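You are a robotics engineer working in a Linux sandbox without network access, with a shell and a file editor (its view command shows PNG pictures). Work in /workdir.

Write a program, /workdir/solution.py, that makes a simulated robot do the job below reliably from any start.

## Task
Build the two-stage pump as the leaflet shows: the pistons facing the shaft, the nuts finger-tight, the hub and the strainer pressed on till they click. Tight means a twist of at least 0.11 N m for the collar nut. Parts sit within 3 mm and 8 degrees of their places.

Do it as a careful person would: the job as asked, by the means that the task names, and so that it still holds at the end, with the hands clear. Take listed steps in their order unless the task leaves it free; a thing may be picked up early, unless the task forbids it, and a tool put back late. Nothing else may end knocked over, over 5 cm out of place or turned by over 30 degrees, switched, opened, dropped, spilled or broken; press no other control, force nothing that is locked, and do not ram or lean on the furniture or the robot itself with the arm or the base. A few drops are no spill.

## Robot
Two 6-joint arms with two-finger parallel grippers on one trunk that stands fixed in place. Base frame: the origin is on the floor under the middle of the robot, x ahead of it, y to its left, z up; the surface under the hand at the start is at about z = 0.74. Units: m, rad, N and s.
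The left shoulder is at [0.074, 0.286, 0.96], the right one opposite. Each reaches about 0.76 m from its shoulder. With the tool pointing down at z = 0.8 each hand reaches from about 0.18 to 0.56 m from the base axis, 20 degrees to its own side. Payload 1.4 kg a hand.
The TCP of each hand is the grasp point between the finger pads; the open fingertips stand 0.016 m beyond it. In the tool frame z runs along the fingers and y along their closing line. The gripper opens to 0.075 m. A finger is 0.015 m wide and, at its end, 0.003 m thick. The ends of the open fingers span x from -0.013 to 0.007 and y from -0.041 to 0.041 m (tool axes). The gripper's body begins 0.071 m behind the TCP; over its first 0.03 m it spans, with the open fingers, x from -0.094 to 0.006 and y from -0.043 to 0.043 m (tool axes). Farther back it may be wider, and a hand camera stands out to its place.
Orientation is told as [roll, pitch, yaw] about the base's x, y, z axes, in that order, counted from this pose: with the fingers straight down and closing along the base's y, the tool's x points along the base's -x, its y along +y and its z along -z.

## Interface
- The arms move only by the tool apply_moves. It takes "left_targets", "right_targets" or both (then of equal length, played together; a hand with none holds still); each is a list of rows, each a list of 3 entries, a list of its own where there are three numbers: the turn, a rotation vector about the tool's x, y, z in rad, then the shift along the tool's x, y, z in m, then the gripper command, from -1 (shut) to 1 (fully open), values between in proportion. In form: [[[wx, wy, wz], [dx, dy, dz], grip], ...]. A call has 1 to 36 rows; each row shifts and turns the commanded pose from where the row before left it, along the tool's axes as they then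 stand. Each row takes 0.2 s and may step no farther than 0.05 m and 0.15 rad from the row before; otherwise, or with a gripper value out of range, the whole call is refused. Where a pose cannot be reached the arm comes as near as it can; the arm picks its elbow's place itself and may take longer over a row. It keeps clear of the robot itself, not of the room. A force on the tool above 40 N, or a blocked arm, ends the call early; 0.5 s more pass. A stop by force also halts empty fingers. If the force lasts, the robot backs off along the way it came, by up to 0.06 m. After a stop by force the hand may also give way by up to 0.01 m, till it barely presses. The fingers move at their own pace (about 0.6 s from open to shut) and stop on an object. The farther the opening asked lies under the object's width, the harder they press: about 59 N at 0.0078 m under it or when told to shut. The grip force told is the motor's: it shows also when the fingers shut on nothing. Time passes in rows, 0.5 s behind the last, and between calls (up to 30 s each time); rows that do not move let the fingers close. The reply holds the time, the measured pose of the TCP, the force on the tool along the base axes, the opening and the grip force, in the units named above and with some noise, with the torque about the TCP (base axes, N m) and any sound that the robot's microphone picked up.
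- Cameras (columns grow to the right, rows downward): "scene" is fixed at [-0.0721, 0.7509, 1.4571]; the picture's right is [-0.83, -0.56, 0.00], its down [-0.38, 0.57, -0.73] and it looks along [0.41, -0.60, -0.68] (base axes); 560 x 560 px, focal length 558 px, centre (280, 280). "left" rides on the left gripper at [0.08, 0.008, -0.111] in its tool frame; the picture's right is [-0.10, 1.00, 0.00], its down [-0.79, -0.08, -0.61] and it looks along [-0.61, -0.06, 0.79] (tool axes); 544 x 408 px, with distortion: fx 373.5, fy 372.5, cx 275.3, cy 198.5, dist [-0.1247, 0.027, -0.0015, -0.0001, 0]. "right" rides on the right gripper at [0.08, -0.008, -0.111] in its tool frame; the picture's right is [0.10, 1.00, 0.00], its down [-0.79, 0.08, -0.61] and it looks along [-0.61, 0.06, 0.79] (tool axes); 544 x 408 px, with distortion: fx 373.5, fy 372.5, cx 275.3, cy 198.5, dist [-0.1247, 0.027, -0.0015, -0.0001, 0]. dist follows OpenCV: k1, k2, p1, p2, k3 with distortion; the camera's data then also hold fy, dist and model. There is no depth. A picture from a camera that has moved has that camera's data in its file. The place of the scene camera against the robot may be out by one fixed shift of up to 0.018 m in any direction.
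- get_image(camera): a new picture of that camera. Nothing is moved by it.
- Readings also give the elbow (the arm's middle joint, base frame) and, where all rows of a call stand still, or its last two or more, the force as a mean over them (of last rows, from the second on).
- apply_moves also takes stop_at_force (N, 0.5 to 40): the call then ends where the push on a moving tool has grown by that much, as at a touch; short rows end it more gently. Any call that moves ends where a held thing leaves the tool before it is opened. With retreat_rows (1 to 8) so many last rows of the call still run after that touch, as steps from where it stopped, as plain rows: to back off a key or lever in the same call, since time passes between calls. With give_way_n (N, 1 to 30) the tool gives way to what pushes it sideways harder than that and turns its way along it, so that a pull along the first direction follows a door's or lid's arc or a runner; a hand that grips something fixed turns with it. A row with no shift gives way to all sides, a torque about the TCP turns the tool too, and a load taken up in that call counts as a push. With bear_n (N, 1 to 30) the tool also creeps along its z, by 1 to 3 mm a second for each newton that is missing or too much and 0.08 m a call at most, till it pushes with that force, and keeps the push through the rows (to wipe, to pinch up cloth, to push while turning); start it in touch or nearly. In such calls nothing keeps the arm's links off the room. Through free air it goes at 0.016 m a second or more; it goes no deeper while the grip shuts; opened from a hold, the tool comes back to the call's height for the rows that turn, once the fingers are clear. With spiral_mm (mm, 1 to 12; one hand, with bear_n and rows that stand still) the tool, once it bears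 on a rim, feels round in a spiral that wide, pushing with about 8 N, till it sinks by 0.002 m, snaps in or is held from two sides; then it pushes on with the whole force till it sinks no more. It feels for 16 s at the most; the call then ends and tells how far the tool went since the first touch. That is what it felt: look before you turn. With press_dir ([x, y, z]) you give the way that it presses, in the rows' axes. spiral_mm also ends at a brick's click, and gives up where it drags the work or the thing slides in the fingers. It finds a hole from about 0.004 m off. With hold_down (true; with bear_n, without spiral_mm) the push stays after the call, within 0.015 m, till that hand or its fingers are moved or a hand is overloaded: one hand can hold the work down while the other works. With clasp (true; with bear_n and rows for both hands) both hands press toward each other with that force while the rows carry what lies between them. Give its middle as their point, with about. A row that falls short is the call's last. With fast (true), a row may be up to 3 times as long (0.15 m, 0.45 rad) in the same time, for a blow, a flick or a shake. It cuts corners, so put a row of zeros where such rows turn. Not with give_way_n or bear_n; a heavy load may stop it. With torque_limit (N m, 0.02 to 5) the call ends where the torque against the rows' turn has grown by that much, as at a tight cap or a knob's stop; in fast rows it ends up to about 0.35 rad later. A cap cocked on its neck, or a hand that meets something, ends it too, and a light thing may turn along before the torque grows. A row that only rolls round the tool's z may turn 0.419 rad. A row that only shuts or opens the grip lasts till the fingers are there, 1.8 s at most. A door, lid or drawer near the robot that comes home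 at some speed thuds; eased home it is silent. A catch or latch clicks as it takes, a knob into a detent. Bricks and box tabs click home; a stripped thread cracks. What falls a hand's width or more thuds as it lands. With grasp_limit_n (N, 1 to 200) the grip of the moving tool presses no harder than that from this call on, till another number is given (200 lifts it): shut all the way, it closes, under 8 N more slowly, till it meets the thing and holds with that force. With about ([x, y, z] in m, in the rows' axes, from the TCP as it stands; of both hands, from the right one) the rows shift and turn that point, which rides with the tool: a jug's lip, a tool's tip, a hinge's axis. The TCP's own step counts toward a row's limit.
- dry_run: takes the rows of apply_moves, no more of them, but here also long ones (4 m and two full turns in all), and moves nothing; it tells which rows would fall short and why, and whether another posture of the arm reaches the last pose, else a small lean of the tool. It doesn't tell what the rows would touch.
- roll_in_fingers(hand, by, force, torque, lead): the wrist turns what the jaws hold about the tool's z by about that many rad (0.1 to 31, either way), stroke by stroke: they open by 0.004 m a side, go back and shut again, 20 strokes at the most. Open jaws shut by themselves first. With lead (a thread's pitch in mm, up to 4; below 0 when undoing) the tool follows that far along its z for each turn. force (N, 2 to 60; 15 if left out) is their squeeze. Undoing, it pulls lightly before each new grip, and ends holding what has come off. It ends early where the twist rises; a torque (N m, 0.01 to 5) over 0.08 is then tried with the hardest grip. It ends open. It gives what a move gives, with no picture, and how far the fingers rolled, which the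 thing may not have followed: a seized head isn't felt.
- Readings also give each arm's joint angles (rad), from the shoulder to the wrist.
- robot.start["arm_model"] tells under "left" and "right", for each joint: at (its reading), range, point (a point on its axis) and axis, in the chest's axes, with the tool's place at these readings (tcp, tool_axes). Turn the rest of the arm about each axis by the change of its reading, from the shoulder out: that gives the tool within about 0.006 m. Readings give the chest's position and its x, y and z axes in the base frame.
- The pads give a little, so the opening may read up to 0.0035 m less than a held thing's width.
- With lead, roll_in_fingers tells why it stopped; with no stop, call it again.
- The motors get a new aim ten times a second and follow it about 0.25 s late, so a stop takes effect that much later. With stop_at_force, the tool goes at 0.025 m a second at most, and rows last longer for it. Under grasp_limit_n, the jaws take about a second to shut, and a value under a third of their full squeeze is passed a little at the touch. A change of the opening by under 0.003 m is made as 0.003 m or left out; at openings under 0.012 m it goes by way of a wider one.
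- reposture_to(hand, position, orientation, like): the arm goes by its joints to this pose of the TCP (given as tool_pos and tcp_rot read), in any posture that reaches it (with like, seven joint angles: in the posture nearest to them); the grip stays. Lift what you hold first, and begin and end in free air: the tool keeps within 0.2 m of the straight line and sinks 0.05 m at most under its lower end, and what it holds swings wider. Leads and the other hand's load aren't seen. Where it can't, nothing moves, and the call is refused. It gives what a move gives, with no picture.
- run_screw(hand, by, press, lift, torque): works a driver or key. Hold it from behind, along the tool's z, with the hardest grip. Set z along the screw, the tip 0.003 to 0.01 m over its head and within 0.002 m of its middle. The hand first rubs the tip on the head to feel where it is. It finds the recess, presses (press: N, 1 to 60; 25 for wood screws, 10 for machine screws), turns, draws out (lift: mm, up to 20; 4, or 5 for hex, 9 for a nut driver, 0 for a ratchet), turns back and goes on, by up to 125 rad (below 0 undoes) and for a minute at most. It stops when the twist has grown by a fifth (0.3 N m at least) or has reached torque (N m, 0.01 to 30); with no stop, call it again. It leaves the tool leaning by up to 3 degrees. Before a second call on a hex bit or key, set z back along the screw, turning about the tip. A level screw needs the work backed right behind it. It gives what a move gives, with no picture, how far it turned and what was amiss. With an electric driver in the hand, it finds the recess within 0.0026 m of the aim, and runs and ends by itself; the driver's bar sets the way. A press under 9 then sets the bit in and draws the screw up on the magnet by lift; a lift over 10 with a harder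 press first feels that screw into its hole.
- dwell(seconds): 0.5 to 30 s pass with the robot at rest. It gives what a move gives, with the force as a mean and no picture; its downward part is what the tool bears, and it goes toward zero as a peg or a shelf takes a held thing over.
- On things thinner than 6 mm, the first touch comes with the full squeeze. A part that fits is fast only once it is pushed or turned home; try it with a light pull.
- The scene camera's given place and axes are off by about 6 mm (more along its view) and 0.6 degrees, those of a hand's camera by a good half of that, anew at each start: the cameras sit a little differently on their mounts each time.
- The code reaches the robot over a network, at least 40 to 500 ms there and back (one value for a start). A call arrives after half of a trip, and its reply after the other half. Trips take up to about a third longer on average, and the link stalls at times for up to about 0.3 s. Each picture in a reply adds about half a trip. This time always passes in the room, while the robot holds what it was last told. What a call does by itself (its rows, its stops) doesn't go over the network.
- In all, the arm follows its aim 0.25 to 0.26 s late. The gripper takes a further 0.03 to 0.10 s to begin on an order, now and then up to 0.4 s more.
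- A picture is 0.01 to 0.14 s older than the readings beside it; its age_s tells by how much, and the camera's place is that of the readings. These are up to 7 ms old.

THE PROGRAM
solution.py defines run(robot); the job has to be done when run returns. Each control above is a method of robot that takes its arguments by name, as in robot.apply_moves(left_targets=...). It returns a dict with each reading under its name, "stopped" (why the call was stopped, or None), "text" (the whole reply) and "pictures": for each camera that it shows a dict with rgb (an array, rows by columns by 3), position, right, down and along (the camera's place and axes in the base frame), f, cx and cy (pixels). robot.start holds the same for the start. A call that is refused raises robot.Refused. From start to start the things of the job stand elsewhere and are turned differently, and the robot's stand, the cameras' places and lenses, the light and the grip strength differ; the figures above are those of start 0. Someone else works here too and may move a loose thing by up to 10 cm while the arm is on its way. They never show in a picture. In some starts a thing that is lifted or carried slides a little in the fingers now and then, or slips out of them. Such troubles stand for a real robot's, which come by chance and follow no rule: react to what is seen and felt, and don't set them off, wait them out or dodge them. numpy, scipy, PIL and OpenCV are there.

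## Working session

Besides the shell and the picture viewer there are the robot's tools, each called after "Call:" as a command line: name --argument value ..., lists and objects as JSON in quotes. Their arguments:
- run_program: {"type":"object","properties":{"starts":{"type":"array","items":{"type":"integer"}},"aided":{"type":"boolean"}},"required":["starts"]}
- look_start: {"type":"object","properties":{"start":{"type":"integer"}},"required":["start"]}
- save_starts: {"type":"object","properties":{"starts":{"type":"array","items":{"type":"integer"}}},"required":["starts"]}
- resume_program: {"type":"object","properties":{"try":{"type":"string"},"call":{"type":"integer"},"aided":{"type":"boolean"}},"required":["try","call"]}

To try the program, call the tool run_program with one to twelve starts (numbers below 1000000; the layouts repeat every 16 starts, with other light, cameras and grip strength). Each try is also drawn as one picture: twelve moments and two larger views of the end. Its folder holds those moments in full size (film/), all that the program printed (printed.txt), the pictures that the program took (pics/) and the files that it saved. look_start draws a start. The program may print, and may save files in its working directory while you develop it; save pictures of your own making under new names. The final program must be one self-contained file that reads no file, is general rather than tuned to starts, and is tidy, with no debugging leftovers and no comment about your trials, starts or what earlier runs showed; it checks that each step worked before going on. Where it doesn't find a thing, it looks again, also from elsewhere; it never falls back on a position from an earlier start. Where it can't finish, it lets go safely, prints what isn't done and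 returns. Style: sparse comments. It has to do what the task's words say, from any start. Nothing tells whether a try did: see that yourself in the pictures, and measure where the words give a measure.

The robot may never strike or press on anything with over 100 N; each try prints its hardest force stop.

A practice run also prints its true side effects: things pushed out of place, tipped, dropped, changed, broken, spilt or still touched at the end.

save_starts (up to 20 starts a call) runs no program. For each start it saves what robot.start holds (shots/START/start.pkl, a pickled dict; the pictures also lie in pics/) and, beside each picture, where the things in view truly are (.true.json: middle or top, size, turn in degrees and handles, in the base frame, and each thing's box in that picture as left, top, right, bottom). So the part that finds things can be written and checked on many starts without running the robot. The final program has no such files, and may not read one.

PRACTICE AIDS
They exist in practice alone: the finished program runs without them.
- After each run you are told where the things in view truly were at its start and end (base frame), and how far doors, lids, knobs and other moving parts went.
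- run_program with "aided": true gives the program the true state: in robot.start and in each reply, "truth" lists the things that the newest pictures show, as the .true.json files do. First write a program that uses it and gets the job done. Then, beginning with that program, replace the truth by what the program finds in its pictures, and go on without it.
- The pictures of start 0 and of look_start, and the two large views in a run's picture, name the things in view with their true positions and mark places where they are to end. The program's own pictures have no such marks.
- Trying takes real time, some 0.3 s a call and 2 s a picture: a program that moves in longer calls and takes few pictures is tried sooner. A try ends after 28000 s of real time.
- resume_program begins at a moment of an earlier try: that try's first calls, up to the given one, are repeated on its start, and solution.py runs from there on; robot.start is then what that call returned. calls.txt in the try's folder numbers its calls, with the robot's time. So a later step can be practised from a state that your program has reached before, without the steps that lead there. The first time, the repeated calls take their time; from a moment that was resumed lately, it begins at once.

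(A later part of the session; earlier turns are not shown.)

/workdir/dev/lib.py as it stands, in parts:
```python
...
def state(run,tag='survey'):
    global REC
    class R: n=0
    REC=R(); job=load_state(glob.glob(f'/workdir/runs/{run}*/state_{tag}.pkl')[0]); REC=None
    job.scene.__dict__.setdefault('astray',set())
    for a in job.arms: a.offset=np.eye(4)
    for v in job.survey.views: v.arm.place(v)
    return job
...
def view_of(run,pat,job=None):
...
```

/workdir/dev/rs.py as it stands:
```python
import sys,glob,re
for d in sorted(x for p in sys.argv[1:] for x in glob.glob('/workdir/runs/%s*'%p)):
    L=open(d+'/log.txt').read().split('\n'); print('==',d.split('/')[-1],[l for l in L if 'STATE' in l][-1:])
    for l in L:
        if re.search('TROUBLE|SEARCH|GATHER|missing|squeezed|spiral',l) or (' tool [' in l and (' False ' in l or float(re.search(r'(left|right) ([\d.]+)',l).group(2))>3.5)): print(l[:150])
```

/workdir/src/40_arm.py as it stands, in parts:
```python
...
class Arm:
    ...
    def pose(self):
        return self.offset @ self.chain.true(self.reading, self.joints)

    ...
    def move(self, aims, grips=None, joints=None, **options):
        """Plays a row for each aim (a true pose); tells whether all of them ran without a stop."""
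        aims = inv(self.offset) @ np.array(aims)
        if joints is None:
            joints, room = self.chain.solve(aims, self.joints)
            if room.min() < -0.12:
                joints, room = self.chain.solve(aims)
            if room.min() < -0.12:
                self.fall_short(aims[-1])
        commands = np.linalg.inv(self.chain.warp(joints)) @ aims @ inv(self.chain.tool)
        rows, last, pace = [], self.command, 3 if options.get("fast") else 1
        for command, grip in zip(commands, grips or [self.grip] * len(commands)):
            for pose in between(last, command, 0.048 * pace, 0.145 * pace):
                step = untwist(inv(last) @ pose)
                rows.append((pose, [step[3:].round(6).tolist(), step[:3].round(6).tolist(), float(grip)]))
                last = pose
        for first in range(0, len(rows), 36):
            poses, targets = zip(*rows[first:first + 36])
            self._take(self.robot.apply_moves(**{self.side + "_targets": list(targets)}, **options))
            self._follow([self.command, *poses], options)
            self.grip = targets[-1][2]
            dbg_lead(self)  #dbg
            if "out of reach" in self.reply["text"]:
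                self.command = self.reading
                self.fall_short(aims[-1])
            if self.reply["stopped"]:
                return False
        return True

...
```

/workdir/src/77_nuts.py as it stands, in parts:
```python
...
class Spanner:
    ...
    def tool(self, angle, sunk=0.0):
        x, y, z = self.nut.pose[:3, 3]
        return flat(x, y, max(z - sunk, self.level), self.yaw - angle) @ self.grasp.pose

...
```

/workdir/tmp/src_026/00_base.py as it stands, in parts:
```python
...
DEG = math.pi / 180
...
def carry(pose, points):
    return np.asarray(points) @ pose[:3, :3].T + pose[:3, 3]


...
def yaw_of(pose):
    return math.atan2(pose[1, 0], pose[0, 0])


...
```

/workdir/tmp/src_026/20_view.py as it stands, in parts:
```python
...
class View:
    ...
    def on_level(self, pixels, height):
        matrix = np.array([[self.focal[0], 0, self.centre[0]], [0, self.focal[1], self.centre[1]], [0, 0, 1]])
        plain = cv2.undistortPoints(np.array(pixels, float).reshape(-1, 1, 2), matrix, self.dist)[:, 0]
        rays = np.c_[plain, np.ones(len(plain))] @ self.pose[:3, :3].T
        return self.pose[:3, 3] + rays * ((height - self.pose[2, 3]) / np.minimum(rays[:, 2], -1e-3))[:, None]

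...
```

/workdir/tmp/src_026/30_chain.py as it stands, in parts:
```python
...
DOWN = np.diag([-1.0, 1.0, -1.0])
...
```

Call:
run_program --starts '[17,18,19,20,21,26]'

```text
start 17: the program ran to its end; ended at 1260 s after 772 calls; force stops 0; side effects: none; picture: runs/034_start17/film.png
truly, at the start (base frame, m): drive shaft middle [0.481, 0.058, 0.8], turned 165.0 degrees; idler gear middle [0.359, 0.12, 0.771], turned -23.0 degrees; port plate middle [0.251, 0.393, 0.749], turned 65.0 degrees; eccentric bearing middle [0.513, -0.123, 0.747], turned -61.0 degrees; piston element middle [0.211, 0.192, 0.753], turned 47.0 degrees; piston element middle [0.436, -0.154, 0.753], turned 28.0 degrees; piston element middle [0.397, -0.313, 0.753], turned -128.0 degrees; bearing carrier middle [0.48, 0.397, 0.749], turned 33.0 degrees; shaft bearing middle [0.238, -0.216, 0.745], turned -124.0 degrees; bronze spacer middle [0.341, -0.243, 0.745], turned -125.0 degrees; drive spider middle [0.532, -0.228, 0.745], turned -144.0 degrees; collar nut middle [0.466, -0.296, 0.748], turned -27.0 degrees; collar nut middle [0.258, 0.124, 0.748], turned -143.0 degrees; collar nut middle [0.387, -0.091, 0.748], turned 0.0 degrees; coupling hub middle [0.546, 0.01, 0.752], turned 136.0 degrees; suction strainer middle [0.559, 0.173, 0.766], turned -85.0 degrees
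truly, at the end (base frame, m): port plate middle [0.4, 0.05, 0.793], turned -90.0 degrees; piston element middle [0.364, 0.029, 0.805], turned -150.0 degrees; piston element middle [0.4, 0.091, 0.805], turned 91.0 degrees; bearing carrier middle [0.39, 0.045, 0.828], turned 30.0 degrees; shaft bearing middle [0.4, 0.05, 0.832], turned -150.0 degrees; drive spider middle [0.4, 0.05, 0.868], turned -92.0 degrees; collar nut middle [0.4, 0.097, 0.834], turned -112.0 degrees; collar nut middle [0.359, 0.026, 0.834], turned 162.0 degrees; coupling hub middle [0.4, 0.05, 0.861], turned 149.0 degrees; suction strainer middle [0.312, 0.05, 0.799], turned -116.0 degrees
Trying again: the nut hasn't taken the thread.
The pump is built.

start 18: the program ran to its end; ended at 1623 s after 769 calls; force stops 0; side effects: none; picture: runs/034_start18/film.png
truly, at the start (base frame, m): drive shaft middle [0.605, 0.165, 0.79], turned 75.0 degrees; idler gear middle [0.276, -0.01, 0.761], turned 53.0 degrees; port plate middle [0.354, 0.367, 0.749], turned -74.0 degrees; eccentric bearing middle [0.384, -0.078, 0.747], turned 81.0 degrees; piston element middle [0.28, 0.193, 0.753], turned -62.0 degrees; piston element middle [0.418, -0.39, 0.753], turned -43.0 degrees; piston element middle [0.353, -0.173, 0.753], turned -76.0 degrees; bearing carrier middle [0.567, 0.422, 0.749], turned 84.0 degrees; shaft bearing middle [0.579, -0.057, 0.745], turned -5.0 degrees; bronze spacer middle [0.492, -0.139, 0.745], turned 177.0 degrees; drive spider middle [0.505, -0.227, 0.745], turned -55.0 degrees; collar nut middle [0.468, -0.343, 0.748], turned 170.0 degrees; collar nut middle [0.346, -0.021, 0.748], turned 88.0 degrees; coupling hub middle [0.353, -0.269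, 0.752], turned -20.0 degrees; suction strainer middle [0.245, 0.302, 0.766], turned -105.0 degrees; gear board middle [0.44, 0.24, 0.75], turned -90.0 degrees
truly, at the end (base frame, m): port plate middle [0.45, 0.05, 0.793], turned -90.0 degrees; piston element middle [0.486, 0.029, 0.805], turned -32.0 degrees; piston element middle [0.45, 0.092, 0.805], turned 90.0 degrees; piston element middle [0.413, 0.029, 0.805], turned -150.0 degrees; bearing carrier middle [0.439, 0.044, 0.828], turned 30.0 degrees; shaft bearing middle [0.45, 0.05, 0.832], turned 2.0 degrees; drive spider middle [0.45, 0.049, 0.868], turned 2.0 degrees; collar nut middle [0.409, 0.026, 0.834], turned 59.0 degrees; collar nut middle [0.45, 0.097, 0.834], turned -108.0 degrees; collar nut middle [0.491, 0.026, 0.834], turned -60.0 degrees; coupling hub middle [0.45, 0.05, 0.861], turned 2.0 degrees; suction strainer middle [0.362, 0.05, 0.799], turned -141.0 degrees; gear board middle [0.44, 0.24, 0.75], turned -90.0 degrees
The pump is built.

start 19: the program crashed; ended at 286 s after 95 calls; force stops 0; side effects: none; picture: runs/034_start19/film.png
truly, at the start (base frame, m): drive shaft middle [0.639, 0.323, 0.79], turned 78.0 degrees; port plate middle [0.373, 0.344, 0.749], turned -51.0 degrees; eccentric bearing middle [0.382, -0.162, 0.747], turned 130.0 degrees; piston element middle [0.37, -0.463, 0.753], turned -179.0 degrees; piston element middle [0.305, -0.138, 0.753], turned 104.0 degrees; piston element middle [0.2, 0.045, 0.753], turned 90.0 degrees; bearing carrier middle [0.22, 0.134, 0.749], turned 0.0 degrees; shaft bearing middle [0.374, 0.117, 0.745], turned -73.0 degrees; bronze spacer middle [0.46, -0.268, 0.745], turned -102.0 degrees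; drive spider middle [0.465, -0.364, 0.745], turned 89.0 degrees; collar nut middle [0.288, -0.217, 0.748], turned -60.0 degrees; collar nut middle [0.572, -0.147, 0.748], turned 90.0 degrees; collar nut middle [0.231, -0.129, 0.748], turned -88.0 degrees; coupling hub middle [0.522, -0.062, 0.752], turned 102.0 degrees; suction strainer middle [0.636, 0.2, 0.766], turned 101.0 degrees; gear board middle [0.39, 0.19, 0.75], turned -90.0 degrees
truly, at the end (base frame, m): drive shaft middle [0.639, 0.323, 0.79], turned 78.0 degrees; idler gear middle [0.186, -0.061, 0.761], turned -23.0 degrees; port plate middle [0.373, 0.344, 0.749], turned -51.0 degrees; eccentric bearing middle [0.382, -0.162, 0.747], turned 130.0 degrees; piston element middle [0.37, -0.463, 0.753], turned -179.0 degrees; piston element middle [0.2, 0.045, 0.753], turned 90.0 degrees; bearing carrier middle [0.22, 0.134, 0.749], turned 0.0 degrees; shaft bearing middle [0.374, 0.117, 0.745], turned -73.0 degrees; bronze spacer middle [0.46, -0.268, 0.745], turned -102.0 degrees; drive spider middle [0.465, -0.364, 0.745], turned 89.0 degrees; collar nut middle [0.572, -0.147, 0.748], turned 90.0 degrees; coupling hub middle [0.522, -0.062, 0.752], turned 102.0 degrees; suction strainer middle [0.636, 0.2, 0.766], turned 101.0 degrees; gear board middle [0.39, 0.19, 0.75], turned -90.0 degrees
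py", line 2709, in run
    job.build()
    ~~~~~~~~~^^
  File "solution.py", line 2804, in dbg_build
    self.persist(self.step,kind); save_state(self,str(self.done))
    ~~~~~~~~~~~~^^^^^^^^^^^^^^^^
  File "solution.py", line 2587, in persist
    return action(*arguments)
  File "solution.py", line 2673, in step
    self.placed = self.install(kind)
                  ~~~~~~~~~~~~^^^^^^
  File "solution.py", line 2652, in install
    plan = handler.fetch(seat)
  File "solution.py", line 2321, in fetch
    if not self.approach(plan):
           ~~~~~~~~~~~~~^^^^^^
  File "solution.py", line 2197, in approach
    self.survey.search(part.kind, part.middle)
    ~~~~~~~~~~~~~~~~~~^^^^^^^^^^^^^^^^^^^^^^^^
  File "solution.py", line 2072, in search
    if done() or len(spots) and self.tour(spots, np.full(len(spots), 1.3), done):
                                ~~~~~~~~~^^^^^^^^^^^^^^^^^^^^^^^^^^^^^^^^^^^^^^^
  File "solution.py", line 2029, in tour
    take_stock(view, self.scene)
    ~~~~~~~~~~^^^^^^^^^^^^^^^^^^
  File "solution.py", line 1523, in take_stock
    for new in sightings(view, scene):
               ~~~~~~~~~^^^^^^^^^^^^^
  File "solution.py", line 1493, in sightings
    for kind, placed in candidates(view, scene, floor_for):
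                        ~~~~~~~~~~^^^^^^^^^^^^^^^^^^^^^^^^
  File "solution.py", line 1479, in candidates
    found += suspects(view, astray, known, lambda spot: scene.floor.grown(15)[scene.floor.cells(spot)] > level - 0.02, level)
             ~~~~~~~~^^^^^^^^^^^^^^^^^^^^^^^^^^^^^^^^^^^^^^^^^^^^^^^^^^^^^^^^^^^^^^^^^^^^^^^^^^^^^^^^^^^^^^^^^^^^^^^^^^^^^^^^
  File "solution.py", line 1381, in suspects
    spots, found = view.on_level(tiles, level + 0.012), []
                   ~~~~~~~~~~~~~^^^^^^^^^^^^^^^^^^^^^^
  File "solution.py", line 383, in on_level
    plain = cv2.undistortPoints(np.array(pixels, float).reshape(-1, 1, 2), matrix, self.dist)[:, 0]
            ~~~~~~~~~~~~~~~~~~~^^^^^^^^^^^^^^^^^^^^^^^^^^^^^^^^^^^^^^^^^^^^^^^^^^^^^^^^^^^^^^
cv2.error: OpenCV(4.12.0) /io/opencv/modules/calib3d/src/undistort.dispatch.cpp:347: error: (-215:Assertion failed) CV_IS_MAT(_src) && CV_IS_MAT(_dst) && (_src->rows == 1 || _src->cols == 1) && (_dst->rows == 1 || _dst->cols == 1) && _src->cols + _src->rows - 1 == _dst->rows + _dst->cols - 1 && (CV_MAT_TYPE(_src->type) == CV_32FC2 || CV_MAT_TYPE(_src->type) == CV_64FC2) && (CV_MAT_TYPE(_dst->type) == CV_32FC2 || CV_MAT_TYPE(_dst->type) == CV_64FC2) in function 'cvUndistortPointsInternal'

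start 20: the program ran to its end; ended at 1256 s after 844 calls; force stops 0; side effects: none; picture: runs/034_start20/film.png
truly, at the start (base frame, m): drive shaft middle [0.263, 0.17, 0.79], turned -129.0 degrees; idler gear middle [0.542, 0.162, 0.761], turned -150.0 degrees; port plate middle [0.313, 0.368, 0.749], turned -11.0 degrees; eccentric bearing middle [0.6, 0.171, 0.747], turned 160.0 degrees; piston element middle [0.276, 0.097, 0.753], turned -139.0 degrees; piston element middle [0.469, -0.377, 0.753], turned -71.0 degrees; piston element middle [0.307, -0.133, 0.753], turned 56.0 degrees; bearing carrier middle [0.642, 0.323, 0.749], turned -14.0 degrees; shaft bearing middle [0.301, -0.006, 0.745], turned 162.0 degrees; bronze spacer middle [0.407, -0.068, 0.745], turned -94.0 degrees; drive spider middle [0.611, -0.329, 0.745], turned 125.0 degrees; collar nut middle [0.236, -0.232, 0.748], turned -69.0 degrees; collar nut middle [0.366, -0.264, 0.748], turned 158.0 degrees; collar nut middle [0.315, -0.195, 0.748], turned 119.0 degrees; coupling hub middle [0.493, -0.143, 0.752], turned -124.0 degrees; suction strainer middle [0.528, 0.004, 0.776], turned 23.0 degrees
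truly, at the end (base frame, m): idler gear middle [0.45, 0.02, 0.781], turned 114.0 degrees; port plate middle [0.451, 0.05, 0.793], turned -90.0 degrees; piston element middle [0.487, 0.028, 0.805], turned -30.0 degrees; piston element middle [0.45, 0.091, 0.805], turned 90.0 degrees; piston element middle [0.414, 0.028, 0.805], turned -149.0 degrees; bearing carrier middle [0.451, 0.062, 0.828], turned -90.0 degrees; shaft bearing middle [0.451, 0.05, 0.832], turned 159.0 degrees; drive spider middle [0.45, 0.049, 0.868], turned -165.0 degrees; collar nut middle [0.45, 0.097, 0.834], turned -125.0 degrees; collar nut middle [0.409, 0.026, 0.834], turned 10.0 degrees; collar nut middle [0.491, 0.026, 0.834], turned 10.0 degrees; coupling hub middle [0.45, 0.05, 0.861], turned -105.0 degrees; suction strainer middle [0.362, 0.05, 0.799], turned 123.0 degrees; gear board middle [0.44, 0.24, 0.75], turned -90.0 degrees
Trying again: the right arm can't reach there.
Trying again: the collar nut isn't where it was.
The pump is built.

start 21: the program ran to its end; ended at 1454 s after 847 calls; force stops 0; side effects: none; picture: runs/034_start21/film.png
truly, at the start (base frame, m): drive shaft middle [0.211, -0.064, 0.79], turned 111.0 degrees; idler gear middle [0.327, 0.089, 0.771], turned 32.0 degrees; port plate middle [0.264, 0.407, 0.749], turned 130.0 degrees; eccentric bearing middle [0.523, -0.124, 0.747], turned 135.0 degrees; piston element middle [0.225, 0.005, 0.753], turned -84.0 degrees; piston element middle [0.287, -0.311, 0.753], turned -3.0 degrees; bearing carrier middle [0.536, 0.422, 0.749], turned 102.0 degrees; shaft bearing middle [0.557, -0.3, 0.745], turned -5.0 degrees; bronze spacer middle [0.524, -0.245, 0.745], turned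 22.0 degrees; drive spider middle [0.52, 0.092, 0.745], turned 134.0 degrees; collar nut middle [0.232, 0.093, 0.748], turned 111.0 degrees; collar nut middle [0.311, -0.208, 0.748], turned 109.0 degrees; coupling hub middle [0.247, -0.156, 0.752], turned 109.0 degrees; suction strainer middle [0.461, 0.274, 0.766], turned 13.0 degrees; gear board middle [0.39, 0.19, 0.75], turned -90.0 degrees
truly, at the end (base frame, m): port plate middle [0.4, 0.0, 0.793], turned -90.0 degrees; piston element middle [0.4, 0.042, 0.805], turned 89.0 degrees; piston element middle [0.437, -0.021, 0.805], turned -30.0 degrees; piston element middle [0.364, -0.021, 0.805], turned -150.0 degrees; bearing carrier middle [0.391, -0.006, 0.828], turned 30.0 degrees; shaft bearing middle [0.4, -0.001, 0.832], turned 94.0 degrees; bronze spacer middle [0.4, 0.0, 0.842], turned -1.0 degrees; drive spider middle [0.4, -0.001, 0.868], turned 47.0 degrees; collar nut middle [0.359, -0.024, 0.834], turned 8.0 degrees; collar nut middle [0.441, -0.024, 0.834], turned -5.0 degrees; collar nut middle [0.4, 0.047, 0.834], turned 3.0 degrees; coupling hub middle [0.4, 0.0, 0.861], turned -13.0 degrees; suction strainer middle [0.312, 0.0, 0.799], turned -147.0 degrees; gear board middle [0.39, 0.19, 0.75], turned -90.0 degrees
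Trying again: the right arm can't reach there.
Trying again: the suction strainer can't be taken.
The pump is built.

start 26: the program ran to its end; ended at 1209 s after 690 calls; force stops 0; side effects: none; picture: runs/034_start26/film.png
truly, at the start (base frame, m): drive shaft middle [0.631, 0.097, 0.79], turned -40.0 degrees; idler gear middle [0.477, 0.145, 0.771], turned -172.0 degrees; port plate middle [0.364, 0.5, 0.749], turned -141.0 degrees; eccentric bearing middle [0.481, -0.111, 0.747], turned 178.0 degrees; piston element middle [0.431, -0.191, 0.753], turned 67.0 degrees; piston element middle [0.324, -0.004, 0.753], turned -73.0 degrees; piston element middle [0.315, -0.263, 0.753], turned 85.0 degrees; bearing carrier middle [0.342, 0.123, 0.749], turned -177.0 degrees; shaft bearing middle [0.308, -0.165, 0.745], turned -176.0 degrees; bronze spacer middle [0.538, -0.344, 0.745], turned 44.0 degrees; drive spider middle [0.571, -0.243, 0.745], turned 46.0 degrees; collar nut middle [0.645, -0.157, 0.748], turned 23.0 degrees; collar nut middle [0.637, -0.003, 0.748], turned -157.0 degrees; collar nut middle [0.525, -0.185, 0.748], turned 151.0 degrees; coupling hub middle [0.607, -0.076, 0.752], turned -52.0 degrees; suction strainer middle [0.501, 0.442, 0.766], turned -132.0 degrees
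truly, at the end (base frame, m): drive shaft middle [0.5, 0.05, 0.811], turned -48.0 degrees; port plate middle [0.5, 0.049, 0.793], turned -90.0 degrees; eccentric bearing middle [0.501, 0.048, 0.809], turned -153.0 degrees; piston element middle [0.501, 0.091, 0.805], turned 90.0 degrees; piston element middle [0.537, 0.028, 0.805], turned -30.0 degrees; piston element middle [0.464, 0.029, 0.805], turned -150.0 degrees; bearing carrier middle [0.51, 0.044, 0.828], turned 150.0 degrees; shaft bearing middle [0.308, -0.165, 0.745], turned -176.0 degrees; collar nut middle [0.459, 0.026, 0.834], turned -11.0 degrees; collar nut middle [0.61, 0.093, 0.748], turned -20.0 degrees; collar nut middle [0.541, 0.026, 0.834], turned 56.0 degrees; coupling hub middle [0.607, -0.076, 0.752], turned -52.0 degrees; suction strainer middle [0.531, 0.48, 0.758], turned 142.0 degrees; gear board middle [0.49, 0.24, 0.75], turned -90.0 degrees
Trying again: the piston element has slipped out.
Trying again: the nut hasn't taken the thread.
Trying again: the nut isn't seen on its thread.
Trying again: no way is found to take the collar nut.
Trying again: no way is found to take the collar nut.
Trying again: no way is found to take the collar nut.
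Trying again: no way is found to take the collar nut.
Trying again: no way is found to take the collar nut.
Stopped: no way is found to take the collar nut. Not done: collar nut, shaft bearing, bronze spacer, coupling hub, suction strainer, drive spider.
```

```bash
cd /workdir && python dev/rs.py 034_start17 034_start18 034_start19 034_start20 034_start21 034_start26 | cut -c1-200; grep -h -B2 -A1 " tug " runs/034_*/log.txt | grep -E "tug|press" | cut -c1-120 | paste - - | cut -c1-170
```

```text
== 034_start17 [' 771 STATE 16 real 1431 s sim 1.25e+03']
 301 SEARCH piston element [0.440 -0.157 0.753]
 524 TROUBLE the nut hasn't taken the thread
== 034_start18 [' 768 STATE 16 real 1612 s sim 1.62e+03']
  72 missing drive shaft
 105 missing drive shaft
 139 missing drive shaft
 160   spiral 14.8 [1.6 -0.2 9.4] the left tool went since the first touch: [0.0002, -0.0001, -0.0002]
 288   spiral -0.579 [0.6 1.1 2.0] the left tool went since the first touch: [0.0017, -0.0009, -0.0413]
 329 piston element right 2.64 False tool [0.000 0.000] [0.442 -0.381 0.753] 24
 753   spiral 4.62 [0.3 -1.2 10.4] the right tool went since the first touch: [0.0017, 0.0026, -0.0048]
== 034_start19 ['  69 STATE survey real 170 s sim 166']
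  71 SEARCH idler gear [0.196 -0.061 0.761]
  77 SEARCH idler gear [0.193 -0.060 0.761]
== 034_start20 [' 843 STATE 16 real 1420 s sim 1.25e+03']
 308 piston element right 3.62 True tool [27.8 -0.0] [0.478 -0.370 0.753] 24
 318 TROUBLE the right arm can't reach there
 325 piston element right 2.69 False tool [-0.000 -0.000] [0.441 -0.321 0.753] 24
 380   spiral 39.7 [-1.6 -0.8 7.3] the left tool went since the first touch: [-0.0001, -0.0001, 0.0001]
 504 TROUBLE the collar nut isn't where it was
 506 SEARCH collar nut [0.375 -0.259 0.748]
 734 suction strainer right 3.86 True tool [27.8 0.0] [0.530 0.013 0.776] 35
 736 suction strainer right 4.77 False tool [-0.0 -19.6] [0.530 0.013 0.776] 35
 749   squeezed 36
== 034_start21 [' 846 STATE 16 real 1526 s sim 1.45e+03']
 226 TROUBLE the right arm can't reach there
 226 piston element right 3.24 False tool [-0.000 -0.000] [0.203 -0.348 0.753] 24
 264 piston element left 4.2 False tool [0.000 -0.000] [0.213 0.008 0.753] 39.1
 542   spiral 7.93 [2.3 2.5 3.5] the right tool went since the first touch: [-0.0001, 0.0015, -0.0131]
 581   spiral -2.64 [0.3 -0.2 2.0] the right tool went since the first touch: [0.0014, -0.0001, -0.0101]
 616 SEARCH suction strainer [0.450 0.278 0.766]
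 620 suction strainer left 8.11 False tool [36.8 -0.3] [0.525 0.247 0.759] 35
 643 SEARCH suction strainer [0.420 0.315 0.766]
 643 suction strainer left 11.3 False tool [-30.4 0.6] [0.425 0.327 0.777] 35
 659 suction strainer left 14.3 False tool [-19.6 -0.1] [0.428 0.321 0.766] 35
 661 SEARCH suction strainer [0.428 0.322 0.766]
 665 suction strainer left 8.11 False tool [36.8 -0.7] [0.443 0.333 0.759] 35
 685 SEARCH suction strainer [0.424 0.313 0.766]
 685 suction strainer left 11.4 False tool [-30.4 1.0] [0.427 0.326 0.777] 35
 704 suction strainer left 13.9 False tool [-25.1 0.1] [0.431 0.321 0.766] 35
 706 SEARCH suction strainer [0.431 0.321 0.766]
 710 suction strainer left 12.3 False tool [26.9 -2.6] [0.449 0.328 0.764] 35
 712 TROUBLE the suction strainer can't be taken
 712 suction strainer left 8.23 False tool [36.8 1.6] [0.445 0.326 0.760] 35
 730 SEARCH suction strainer [0.423 0.316 0.766]
 730 suction strainer left 11.3 False tool [-30.4 0.5] [0.426 0.328 0.777] 35
 747 suction strainer left 14.3 False tool [-19.6 -0.2] [0.429 0.321 0.766] 35
 749 SEARCH suction strainer [0.428 0.322 0.766]
 753 suction strainer left 7.93 False tool [32.0 2.6] [0.432 0.330 0.759] 35
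== 034_start26 [' 605 STATE 10 real 1120 s sim 1e+03']
 277 piston element right 3.1 False tool [-0.000 0.000] [0.425 -0.196 0.753] 24
 304 TROUBLE the piston element has slipped out
 305 SEARCH piston element [0.462 0.017 0.896]
 322 piston element left 12.3 False tool [26.9 0.6] [0.336 -0.036 0.753] 39.1
 342 piston element left 2.99 False tool [0.2 -18.3] [0.402 0.422 0.756] 24
 344 SEARCH piston element [0.402 0.422 0.756]
 452 TROUBLE the nut hasn't taken the thread
 605 collar nut right 8.27 False tool [31.6 19.6] [0.632 -0.009 0.748] 13
 609 collar nut right 5.92 True tool [36.8 0.0] [0.632 -0.010 0.748] 13
 654 TROUBLE the nut isn't seen on its thread
 663 SEARCH collar nut [0.495 0.094 0.837]
 673 TROUBLE no way is found to take the collar nut
 677 TROUBLE no way is found to take the collar nut
 681 TROUBLE no way is found to take the collar nut
 685 TROUBLE no way is found to take the collar nut
 689 TROUBLE no way is found to take the collar nut
 414   press 6.82 [0.9 0.6 -6.2 -0.7 -1.0 -1.9] [1.8 1.2 6.5] 	 417   tug 1.21 [-5.6 -5.3 -7.5] 12
 464   press 5.78 [-0.9 0.8 -5.0 1.7 1.5 -3.3] [-2.3 1.8 7.3] 	 467   tug 1.1 [-3.7 5.2 -9.2] 12
 519   press 6.85 [-3.2 -3.0 -6.2 -14.6 13.8 4.5] [-0.1 1.4 6.3] 	 522   tug 5 [-2.3 -3.5 -1.0] 12
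 565   press 7.39 [0.9 1.0 -6.8 3.9 0.6 -1.5] [-0.1 -0.9 5.5] 	 568   tug 1.5 [-3.5 -4.2 -9.3] 12
 440   press 6.18 [-2.1 1.0 -5.7 9.5 9.4 0.8] [-1.0 1.4 5.2] 	 443   tug 1.2 [-4.6 2.5 -4.6] 11.9
 498   press 7.45 [1.1 1.0 -6.8 4.5 0.6 -1.4] [2.1 1.2 6.9] 	 501   tug 0.997 [-3.9 -3.2 -8.0] 12.2
 547   press 5.65 [-2.2 2.3 -5.3 6.3 14.9 -0.2] [-2.6 -0.3 3.8] 	 549   tug 0.767 [-1.9 -2.8 -2.6] 11.9
 468   press 6.14 [1.0 1.2 -5.6 5.4 -2.2 1.2] [0.9 -1.0 5.0] 	 471   tug 1.11 [-6.0 2.0 -7.2] 12
 541   press 5.83 [-0.3 -0.4 -5.0 -2.1 1.2 1.3] [1.3 1.7 8.5] 	 544   tug 1.37 [-0.7 -2.4 -4.4] 12
 608   press 4.73 [0.5 0.5 -4.2 -0.1 -3.1 0.8] [-2.5 1.5 5.3] 	 611   tug 1.19 [-4.4 1.8 -7.7] 12
 355   press 6.46 [-0.0 -1.1 -5.9 -2.2 4.2 -1.6] [1.6 1.8 5.5] 	 358   tug 0.923 [-4.3 -3.0 -7.1] 11.9
 413   press 6.34 [0.7 0.2 -5.7 -0.6 -4.5 2.6] [1.4 2.2 6.3] 	 416   tug 1.11 [-0.5 1.5 -8.5] 12.3
 480   press 4.48 [0.7 -0.1 -3.9 -0.9 0.1 1.3] [-0.1 -1.4 5.8] 	 482   tug 1.93 [-0.700 -0.900 -0.700] 11.9
 447   press 6.99 [-3.0 -4.1 -6.5 -14.8 15.0 0.4] [0.1 0.5 5.4] 	 450   tug 4.12 [-0.700 0.300 1.200] 11.9
 499   press 4.6 [-2.0 1.1 -4.5 7.3 8.8 -0.7] [-2.6 1.0 1.5] 	 502   tug 0.806 [-3.4 1.2 -4.2] 11.9
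 570   press 6.07 [1.7 -0.7 -5.4 -6.9 -5.8 3.6] [-1.7 -1.3 6.7] 	 573   tug 1.04 [-2.1 -4.6 -3.2] 11.9
 644   press 7.96 [-1.0 -3.8 -7.5 -18.8 7.8 -7.4] [-1.7 -2.2 4.2] 	 647   tug 1.33 [1.4 2.5 2.0] 11.5
```

```bash
cd /workdir && show(){ grep -E "^ *($2) " runs/$1/log.txt | cut -c1-150; awk -v a=$3 -v b=$4 '/^[0-9]/{p=($1>=a&&$1<=b)} p' runs/$1/mycalls.txt | sed -E 's/cpu [0-9.]+ wall [0-9.]+//; s/apply_moves//' | cut -c1-190 | paste - - | sed -E 's/\s+/ /g' | cut -c1-230; }; grep "collar nut .* tool" runs/034_start17/log.txt runs/034_start26/log.txt | cut -c1-150; show 034_start17 "51[0-9]|52[0-2]" 514 522; echo; show 034_start26 "44[0-9]" 442 450; echo;  show 034_start26 "6[3-5][0-9]" 639 650
```

```text
runs/034_start17/log.txt: 384 collar nut right 0.721 True tool [13.9 -0.0] [0.388 -0.095 0.748] 13
runs/034_start17/log.txt: 445 collar nut left 0.373 True tool [0.000 -0.000] [0.264 0.121 0.748] 13
runs/034_start17/log.txt: 493 collar nut right 1.23 True tool [19.6 0.0] [0.467 -0.302 0.748] 13
runs/034_start17/log.txt: 531 collar nut right 1.23 True tool [19.6 -0.0] [0.379 -0.142 0.748] 13
runs/034_start26/log.txt: 425 collar nut right 2.99 True tool [27.8 0.0] [0.518 -0.188 0.748] 13
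runs/034_start26/log.txt: 458 collar nut left 1.87 True tool [24.2 -0.0] [0.362 -0.099 0.748] 13
runs/034_start26/log.txt: 539 collar nut right 3.38 True tool [31.2 0.0] [0.643 -0.160 0.748] 13
runs/034_start26/log.txt: 605 collar nut right 8.27 False tool [31.6 19.6] [0.632 -0.009 0.748] 13
runs/034_start26/log.txt: 609 collar nut right 5.92 True tool [36.8 0.0] [0.632 -0.010 0.748] 13
 510   pump 0.539 526 [1.2 -0.7 -0.3 -9.9 3.4 -0.9] [0.2 0.1 0.2 2.1 3.0 2.9]
 510   held 0.681 93.8 [0.1 0.0 -0.1 -0.0 -2.8 -0.3] wide 0.697 [0.0 0.0 -0.1 -0.2 -19.0 -1.7]
 510   align [0.3 -2.1 2.3 -9.4 1.0 5.9]
 518   pump 0.53 533 [0.274 0.373 0.224 -1.495 -0.874 0.987] [0.2 0.1 0.2 2.1 2.9 2.8]
 518   held 0.685 94.8 [0.1 -0.0 -0.1 -0.3 -2.6 -2.4] wide 0.693 [0.2 -0.0 -0.2 -1.0 -16.8 -8.2]
 518   align [-0.4 0.1 0.6 -4.0 2.1 4.6]
 519   press 6.85 [-3.2 -3.0 -6.2 -14.6 13.8 4.5] [-0.1 1.4 6.3] 
 522   tug 5 [-2.3 -3.5 -1.0] 12
514 right rows 1 {'stop_at_force': 7} sim 0.9 | [0.3957, 0.095, 0.8619] [2.6, 3.0, -0.1] [-0.01, 0.0, 0.01] op 0.012 | lead [0.6 0.4 5.6 3.8 -8.9 -0.7]
515 right rows 1 {'stop_at_force': 7} sim 0.9 | [0.3979, 0.0977, 0.8673] [-2.2, -2.3, 0.0] [0.02, 0.01, 0.0] op 0.012 | lead [-0.6 -1.3 2.7 -3.7 -4.1 -1.9]
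516 right rows 1 {'stop_at_force': 7} sim 0.9 | [0.3964, 0.0953, 0.8628] [2.7, 2.1, -0.5] [0.03, 0.03, -0.01] op 0.012 | lead [0.3 0.2 5.9 0.5 -8.6 -0.3]
517 right rows 1 {'stop_at_force': 7} sim 0.8 | [0.3977, 0.0963, 0.8652] [-1.8, -1.8, -0.4] [0.01, -0.01, -0.02] op 0.012 | lead [-0.5 -0.0 5.4 -2.5 -5.9 0.5]
518 get_image rows 0 {'camera': 'right'} sim 0.0 | None None None op None | 519 right rows 7 {'bear_n': 6, 'press_dir': [0.34515, 0.00622, 0.93853]} sim 2.6 | [0.4002, 0.0992, 0.8601] [-0.1, 1.4, 6.3] [-0.05, 0.01, -0.01] op 0.012
 lead [-3.4 -2.4 -2.1 -13.2 5.9 0.6] 520 right rows 6 {'torque_limit': 0.22} sim 1.9 | [0.3999, 0.1, 0.86] [1.3, 1.6, 7.4] [0.01, 0.03, 0.05] op 0.012 | 
 lead [-3.1 -0.7 -2.5 -3.1 12.4 -2.4] 521 right rows 1 {} sim 0.8 | [0.4013, 0.0994, 0.8603] [-2.9, -3.0, 0.4] [0.02, -0.02, 0.03] op 0.012 | 
 lead [-1.410 0.578 0.413 -0.018 0.048 -0.040] 522 right rows 1 {} sim 0.9 | [0.401, 0.0998, 0.8653] [-2.3, -3.5, -1.0] [0.03, 0.0, 0.01] op 0.012 | 
 lead [-1.091 0.119 0.870 -0.052 0.147 -0.082] 

 442   pump 0.513 531 [-1.1 0.9 -0.8 -3.3 3.7 3.0] [0.2 0.2 0.2 2.4 2.8 3.9]
 442   held 0.651 89.7 [0.152 0.024 -0.117 0.203 -1.139 -0.501] wide 0.655 [0.4 0.0 -0.3 0.5 -8.5 -1.1]
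 442   align [-0.9 0.2 -0.6 -2.1 1.3 -4.1]
 447   press 6.99 [-3.0 -4.1 -6.5 -14.8 15.0 0.4] [0.1 0.5 5.4] 
442 get_image rows 0 {'camera': 'right'} sim 0.0 | None None None op None | 443 right rows 1 {} sim 1.0 | [0.5355, 0.0243, 0.8628] [1.7, 1.4, -0.7] [0.01, 0.01, -0.02] op 0.0119 | 
 lead [-1.2 -0.1 -0.2 -0.8 0.5 -5.5] 444 right rows 1 {} sim 0.8 | [0.5356, 0.024, 0.8624] [3.6, 1.3, -0.3] [-0.01, 0.02, -0.01] op 0.0119 | 
 lead [-0.8 1.3 2.0 -1.0 -4.2 -5.2] 445 right rows 1 {} sim 0.8 | [0.5357, 0.0254, 0.8634] [-1.5, -1.0, -0.8] [0.03, -0.01, 0.03] op 0.0119 | 
 lead [-0.6 0.9 2.4 1.0 -0.3 -2.3] 446 right rows 1 {} sim 0.9 | [0.537, 0.0261, 0.8657] [-2.9, -1.5, -1.9] [0.0, -0.06, 0.02] op 0.0119 | 
 lead [-1.7 0.3 1.0 -1.1 4.7 -1.0] 447 right rows 8 {'bear_n': 6, 'press_dir': [0.48306, -0.00122, 0.87559]} sim 2.2 | [0.5387, 0.0292, 0.859] [0.1, 0.5, 5.4] [-0.07, 0.05, 0.0] op 0.0119 | 
 lead [-3.4 -2.4 -1.8 -14.5 14.3 -3.2] 448 right rows 2 {'torque_limit': 0.22} sim 1.0 | [0.5401, 0.0302, 0.8586] [-3.6, -3.2, 2.2] [0.02, -0.01, 0.02] op 0.0119 | 
 lead [-5.2 -1.9 -1.9 -13.8 24.7 -6.3] 449 right rows 1 {} sim 0.8 | [0.5413, 0.0293, 0.8586] [-3.3, -1.5, 4.0] [0.0, 0.07, 0.01] op 0.0119 | 
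 lead [-1.2 0.9 0.2 -1.3 4.8 -0.0] 450 right rows 1 {} sim 0.8 | [0.5426, 0.0304, 0.8628] [-0.7, 0.3, 1.2] [0.01, 0.01, 0.02] op 0.0119 | 
 lead [-2.5 -0.1 1.5 -5.5 11.0 1.4] 

 636   pump 0.54 227 [-0.5 0.3 0.5 2.3 3.0 0.9] [0.3 0.4 0.2 4.5 3.4 8.6]
 636   held 0.51 32.3 [0.018 0.011 0.242 0.121 0.346 0.590] wide 0.512 [-0.1 0.0 0.3 0.3 5.7 2.3]
 636   align [-1.7 -1.8 0.2 -5.3 6.2 -3.0]
 639   pump 0.559 239 [0.8 -0.3 0.7 2.6 0.4 -0.2] [0.3 0.3 0.2 3.7 3.4 8.5]
 639   held 0.604 30.6 [-0.023 0.001 -0.134 0.013 0.132 0.066] wide 0.605 [-0.058 0.001 -0.135 0.042 0.565 0.194]
 639   align [0.8 0.1 0.3 3.8 -3.5 -1.2]
 644   press 7.96 [-1.0 -3.8 -7.5 -18.8 7.8 -7.4] [-1.7 -2.2 4.2] 
 647   tug 1.33 [1.4 2.5 2.0] 11.5
 651 spanner left 0.733 120 pitch 13.9
 654   pump 0.559 761 [0.7 -0.0 1.3 5.5 5.9 2.6] [0.2 0.2 0.2 1.6 2.5 2.5]
 654   fitted collar nut 0.14 130 [0.0 -0.0 1.9 0.0 0.0 356.1] [0.0 47.0 90.8 0.0 0.0 -164.5]
 654   askew 0.186 [-2.5 -2.3 6.6] 37.7
 654 TROUBLE the nut isn't seen on its thread
 656   fitted collar nut 0 0 [0.000 0.000 0.000 0.000 0.000 0.000] [0.0 47.0 88.9 0.0 0.0 -520.6]
 656   askew 0 [-0.0 -0.9 7.9] 9
 659   pump 0.521 560 [1.3 -0.4 -0.3 -4.0 1.0 -1.1] [0.4 0.4 0.4 2.6 4.1 4.4]
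 659   fitted collar nut 0.102 129 [0.0 -0.0 0.9 0.0 0.0 161.5] [0.0 47.0 89.7 0.0 0.0 -359.1]
 659   askew 0.129 [3.0 3.2 6.7] 47
639 get_image rows 0 {'camera': 'right'} sim 0.0 | None None None op None | 640 right rows 1 {} sim 1.1 | [0.4999, 0.0876, 0.861] [-0.7, 0.0, -0.6] [-0.02, -0.04, -0.01] op 0.0119 | 
 lead [0.1 0.6 2.5 0.8 -8.3 -4.2] 641 right rows 1 {} sim 0.9 | [0.501, 0.0888, 0.8641] [-0.6, 0.0, -0.1] [-0.02, -0.01, -0.03] op 0.0119 | 
 lead [-1.1 0.1 0.5 -0.9 -3.9 -5.1] 642 right rows 1 {} sim 0.8 | [0.4984, 0.0883, 0.8613] [4.2, 1.6, 0.3] [0.02, 0.03, 0.02] op 0.0119 | 
 lead [0.7 0.3 2.1 2.3 -7.0 -4.4] 643 right rows 1 {} sim 0.7 | [0.5003, 0.0881, 0.8627] [-2.0, -1.9, -1.3] [-0.02, 0.0, 0.01] op 0.0119 | 
 lead [-0.4 0.5 1.3 -0.3 -3.5 -2.8] 644 right rows 9 {'bear_n': 6, 'press_dir': [0.73504, 0.00624, 0.67799]} sim 2.4 | [0.5006, 0.0917, 0.8545] [-1.7, -2.2, 4.2] [0.01, 0.03, 0.06] op 0.0115 | 
 lead [-0.6 -2.7 -1.2 -17.6 1.6 -11.8] 645 right rows 12 {'torque_limit': 0.22} sim 3.1 | [0.493, 0.1023, 0.8464] [-1.5, -2.7, 0.1] [0.04, -0.01, 0.03] op 0.0115 | 
 lead [-3.5 -2.7 3.3 -20.3 17.6 -7.4] 646 right rows 1 {} sim 0.7 | [0.4949, 0.1027, 0.8445] [-0.5, -1.3, 3.8] [-0.01, 0.0, -0.01] op 0.0115 | 
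 lead [-1.9 -0.4 1.9 -1.0 9.1 3.5] 647 right rows 1 {} sim 0.8 | [0.4953, 0.1013, 0.8458] [1.4, 2.5, 2.0] [-0.02, 0.0, -0.04] op 0.0115 | 
 lead [-2.3 1.1 6.1 1.7 7.2 4.3] 648 right rows 1 {} sim 0.8 | [0.4967, 0.102, 0.8446] [-0.2, 0.5, 4.2] [-0.07, 0.02, 0.0] op 0.0115 | 
 lead [-3.7 0.4 1.8 -2.7 15.3 6.1] 649 right rows 1 {} sim 1.0 | [0.4994, 0.1008, 0.8438] [-3.1, -3.7, 3.6] [-0.02, -0.03, 0.01] op 0.0115 | 
 lead [-2.7 1.2 1.2 2.0 16.0 3.5] 650 right rows 1 {} sim 1.4 | [0.4996, 0.1021, 0.8439] [-1.3, 0.0, 1.9] [-0.08, 0.01, -0.01] op 0.0198 | 
 lead [-2.9 -0.0 1.0 -3.6 16.5 1.3] 
```

```bash
cd /workdir && tail -22 runs/034_start19/log.txt | cut -c1-200; ls runs/034_start19/v | tail -22 | tr '\n' ' '; python dev/vv.py 034_start19 71 73 75 77 -n 3
```

```text
  49   pump 0.615 591 [0.0 -0.4 0.3 0.9 -0.5 -3.6] [0.4 0.4 0.5 2.9 2.7 2.5]
  49 views 10 0.0495 0.0477
  62   pump 0.619 324 [1.3 -1.2 -1.7 0.9 -4.8 -0.2] [1.3 1.4 1.6 5.6 4.5 4.5]
  69 ('coupling hub', 5.0) ('gear board', 5.0) ('shaft bearing', 5.0) ('eccentric bearing', 5.0) ('piston element', 5.0) ('idler gear', 3.3) ('port plate', 3.0) ('drive spider', 2.9) ('collar nut', 2.
  69 STATE survey real 170 s sim 166
  69 idler gear right 0.944 True tool [0.000 0.000] [0.196 -0.061 0.761] 12
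  71   seen eccentric bearing piston element [-0.084 -0.051 0.000 0.000 0.000 0.000]
  71   part 0.0129 0.0121 259 [0.3 -0.3 0.0 0.0 0.0 3.6]
  71 SEARCH idler gear [0.196 -0.061 0.761]
  71 views 2 0 0
  74   pump 0.686 150 [-0.6 -0.1 -1.7 -2.1 -10.8 4.7] [1.8 1.5 2.3 8.0 8.6 5.4]
  74 idler gear right 1.09 True tool [-0.270 0.339] [0.195 -0.060 0.761] 12
  77   seen eccentric bearing piston element suction strainer [-1.496 0.364 0.000 0.000 0.000 0.000]
  77   part 0.0116 0.0105 260 [-0.2 0.4 -0.0 -0.0 -0.0 5.5]
  77 SEARCH idler gear [0.193 -0.060 0.761]
  77 views 2 0.00857 0.0286
  83   pump 0.673 175 [-0.9 -1.1 -2.4 -7.4 -3.4 1.3] [1.9 2.3 2.3 8.3 7.7 6.1]
  83 views 4 0 0
  88   pump 0.634 730 [1.4 -0.4 -0.1 2.2 1.7 5.8] [0.4 0.7 0.7 2.9 3.2 2.3]
  90   pump 0.664 396 [-0.2 0.2 -1.6 1.2 2.3 1.3] [1.2 0.9 1.8 4.3 5.9 3.7]
  92   pump 0.686 239 [1.0 -0.1 -1.8 -0.4 -2.9 4.4] [1.7 1.5 1.9 6.4 8.1 5.2]
  92 views 22 0.0608 0.121
0060_0013_stock.pkl 0062_0014_pump.pkl 0062_0015_stock.pkl 0065_0016_stock.pkl 0067_0017_stock.pkl 0069_0018_stock.pkl 0071_0019_stock.pkl 0071_0020_part.pkl 0074_0021_pump.pkl 0074_0022_stock.pkl 0077_0023_stock.pkl 0077_0024_part.pkl 0080_0025_stock.pkl 0083_0026_pump.pkl 0083_0027_stock.pkl 0086_0028_stock.pkl 0088_0029_pump.pkl 0088_0030_stock.pkl 0090_0031_pump.pkl 0090_0032_stock.pkl 0092_0033_pump.pkl 0092_0034_stock.pkl 4
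```

View /workdir/tmp/v.png

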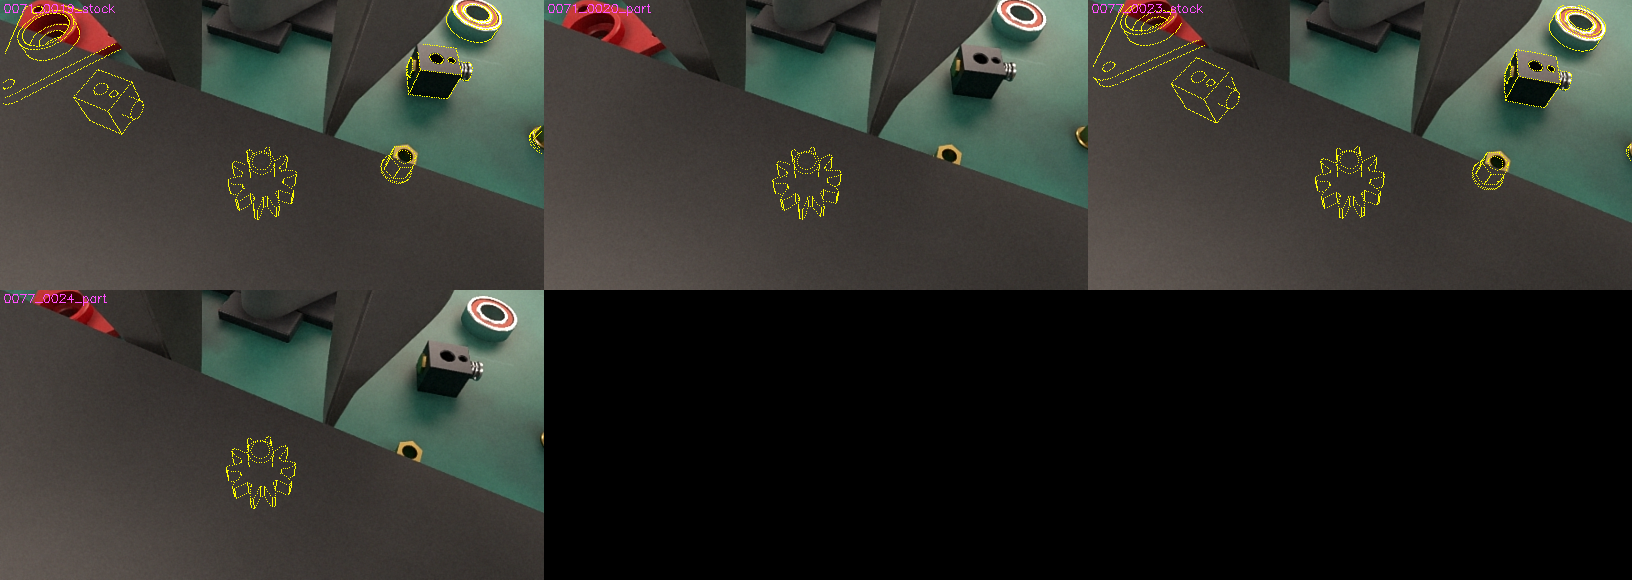

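```bash
cd /workdir/dev && cat > t45.py <<'P'
from lib import *
job=state('034_start19','survey'); sc=job.scene
for n in (71,77):
    v=view_of('034_start19','%04d*stock*'%n,job); g=v.rgb.astype(float); H,W=g.shape[:2]
    print(n,v.pose[:3,3],v.tool[:3,3],yaw_of(v.tool@DOWN)/DEG)
    green=(g[...,1]-g[...,0]>25)
    for col in (10,60,110,260,300,330):
        rows=np.flatnonzero(green[:,col])
        if len(rows):
            px=np.array([[col,rows.min()]]); print(col,rows.min(),[v.on_level(px,z)[0][:2].round(3).tolist() for z in (0.83,0.845,0.86,0.875)])
print([(a.side,carry(a.chain.base,a.chain.shoulder)) for a in job.arms])
P
python t45.py; grep -E "^(70|76|93|94) " ../runs/034_start19/mycalls.txt | cut -c1-200
```

```text
70 apply_moves right rows 21 {} cpu 2.22 wall 5.29 sim 7.1 | [0.1921, -0.071, 0.8315] [0.8, 1.7, -0.2] [0.01, 0.06, -0.01] op 0.0507 |  
76 apply_moves right rows 30 {} cpu 0.03 wall 3.61 sim 6.6 | [0.1898, -0.0698, 0.8304] [0.1, -0.5, -0.6] [0.0, -0.02, 0.03] op 0.0507 |  
93 apply_moves left rows 31 {} cpu 2.79 wall 5.65 sim 9.7 | [0.437, 0.4601, 0.9085] [-2.7, 0.0, 1.6] [0.01, -0.04, 0.01] op 0.0 |  
94 get_image  rows 0 {'camera': 'left'} cpu 0.00 wall 1.12 sim 0.0 | None None None op None |  Traceback (most recent call last):
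  File "/workdir/dev/t45.py", line 5, in <module>
    print(n,v.pose[:3,3],v.tool[:3,3],yaw_of(v.tool@DOWN)/DEG)
                                             ~~~~~~^~~~~
ValueError: matmul: Input operand 1 has a mismatch in its core dimension 0, with gufunc signature (n?,k),(k,m?)->(n?,m?) (size 3 is different from 4)
```

```bash
cd /workdir/dev && sed -i 's/,yaw_of(v.tool@DOWN)\/DEG//' t45.py && python t45.py
```

```text
71 [ 0.12 -0.1   0.94] [ 0.2  -0.06  0.83]
10 85 [[0.194, -0.159], [0.184, -0.151], [0.175, -0.142], [0.165, -0.134]]
60 102 [[0.193, -0.142], [0.184, -0.136], [0.174, -0.13], [0.165, -0.124]]
110 119 [[0.193, -0.125], [0.184, -0.122], [0.174, -0.118], [0.165, -0.114]]
260 171 [[0.192, -0.072], [0.183, -0.075], [0.173, -0.079], [0.164, -0.082]]
300 185 [[0.192, -0.056], [0.183, -0.062], [0.173, -0.067], [0.164, -0.073]]
330 196 [[0.192, -0.044], [0.183, -0.051], [0.173, -0.058], [0.164, -0.065]]
77 [ 0.12 -0.1   0.94] [ 0.19 -0.06  0.83]
10 72 [[0.193, -0.158], [0.183, -0.15], [0.174, -0.142], [0.164, -0.134]]
60 92 [[0.192, -0.141], [0.183, -0.136], [0.173, -0.13], [0.164, -0.124]]
110 113 [[0.192, -0.124], [0.183, -0.121], [0.173, -0.118], [0.164, -0.114]]
260 174 [[0.191, -0.071], [0.181, -0.075], [0.172, -0.079], [0.163, -0.082]]
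300 190 [[0.19, -0.055], [0.181, -0.061], [0.172, -0.067], [0.163, -0.073]]
330 203 [[0.19, -0.042], [0.181, -0.05], [0.172, -0.058], [0.163, -0.065]]
[('left', array([0.06, 0.3 , 0.96])), ('right', array([ 0.06, -0.3 ,  0.96]))]
```

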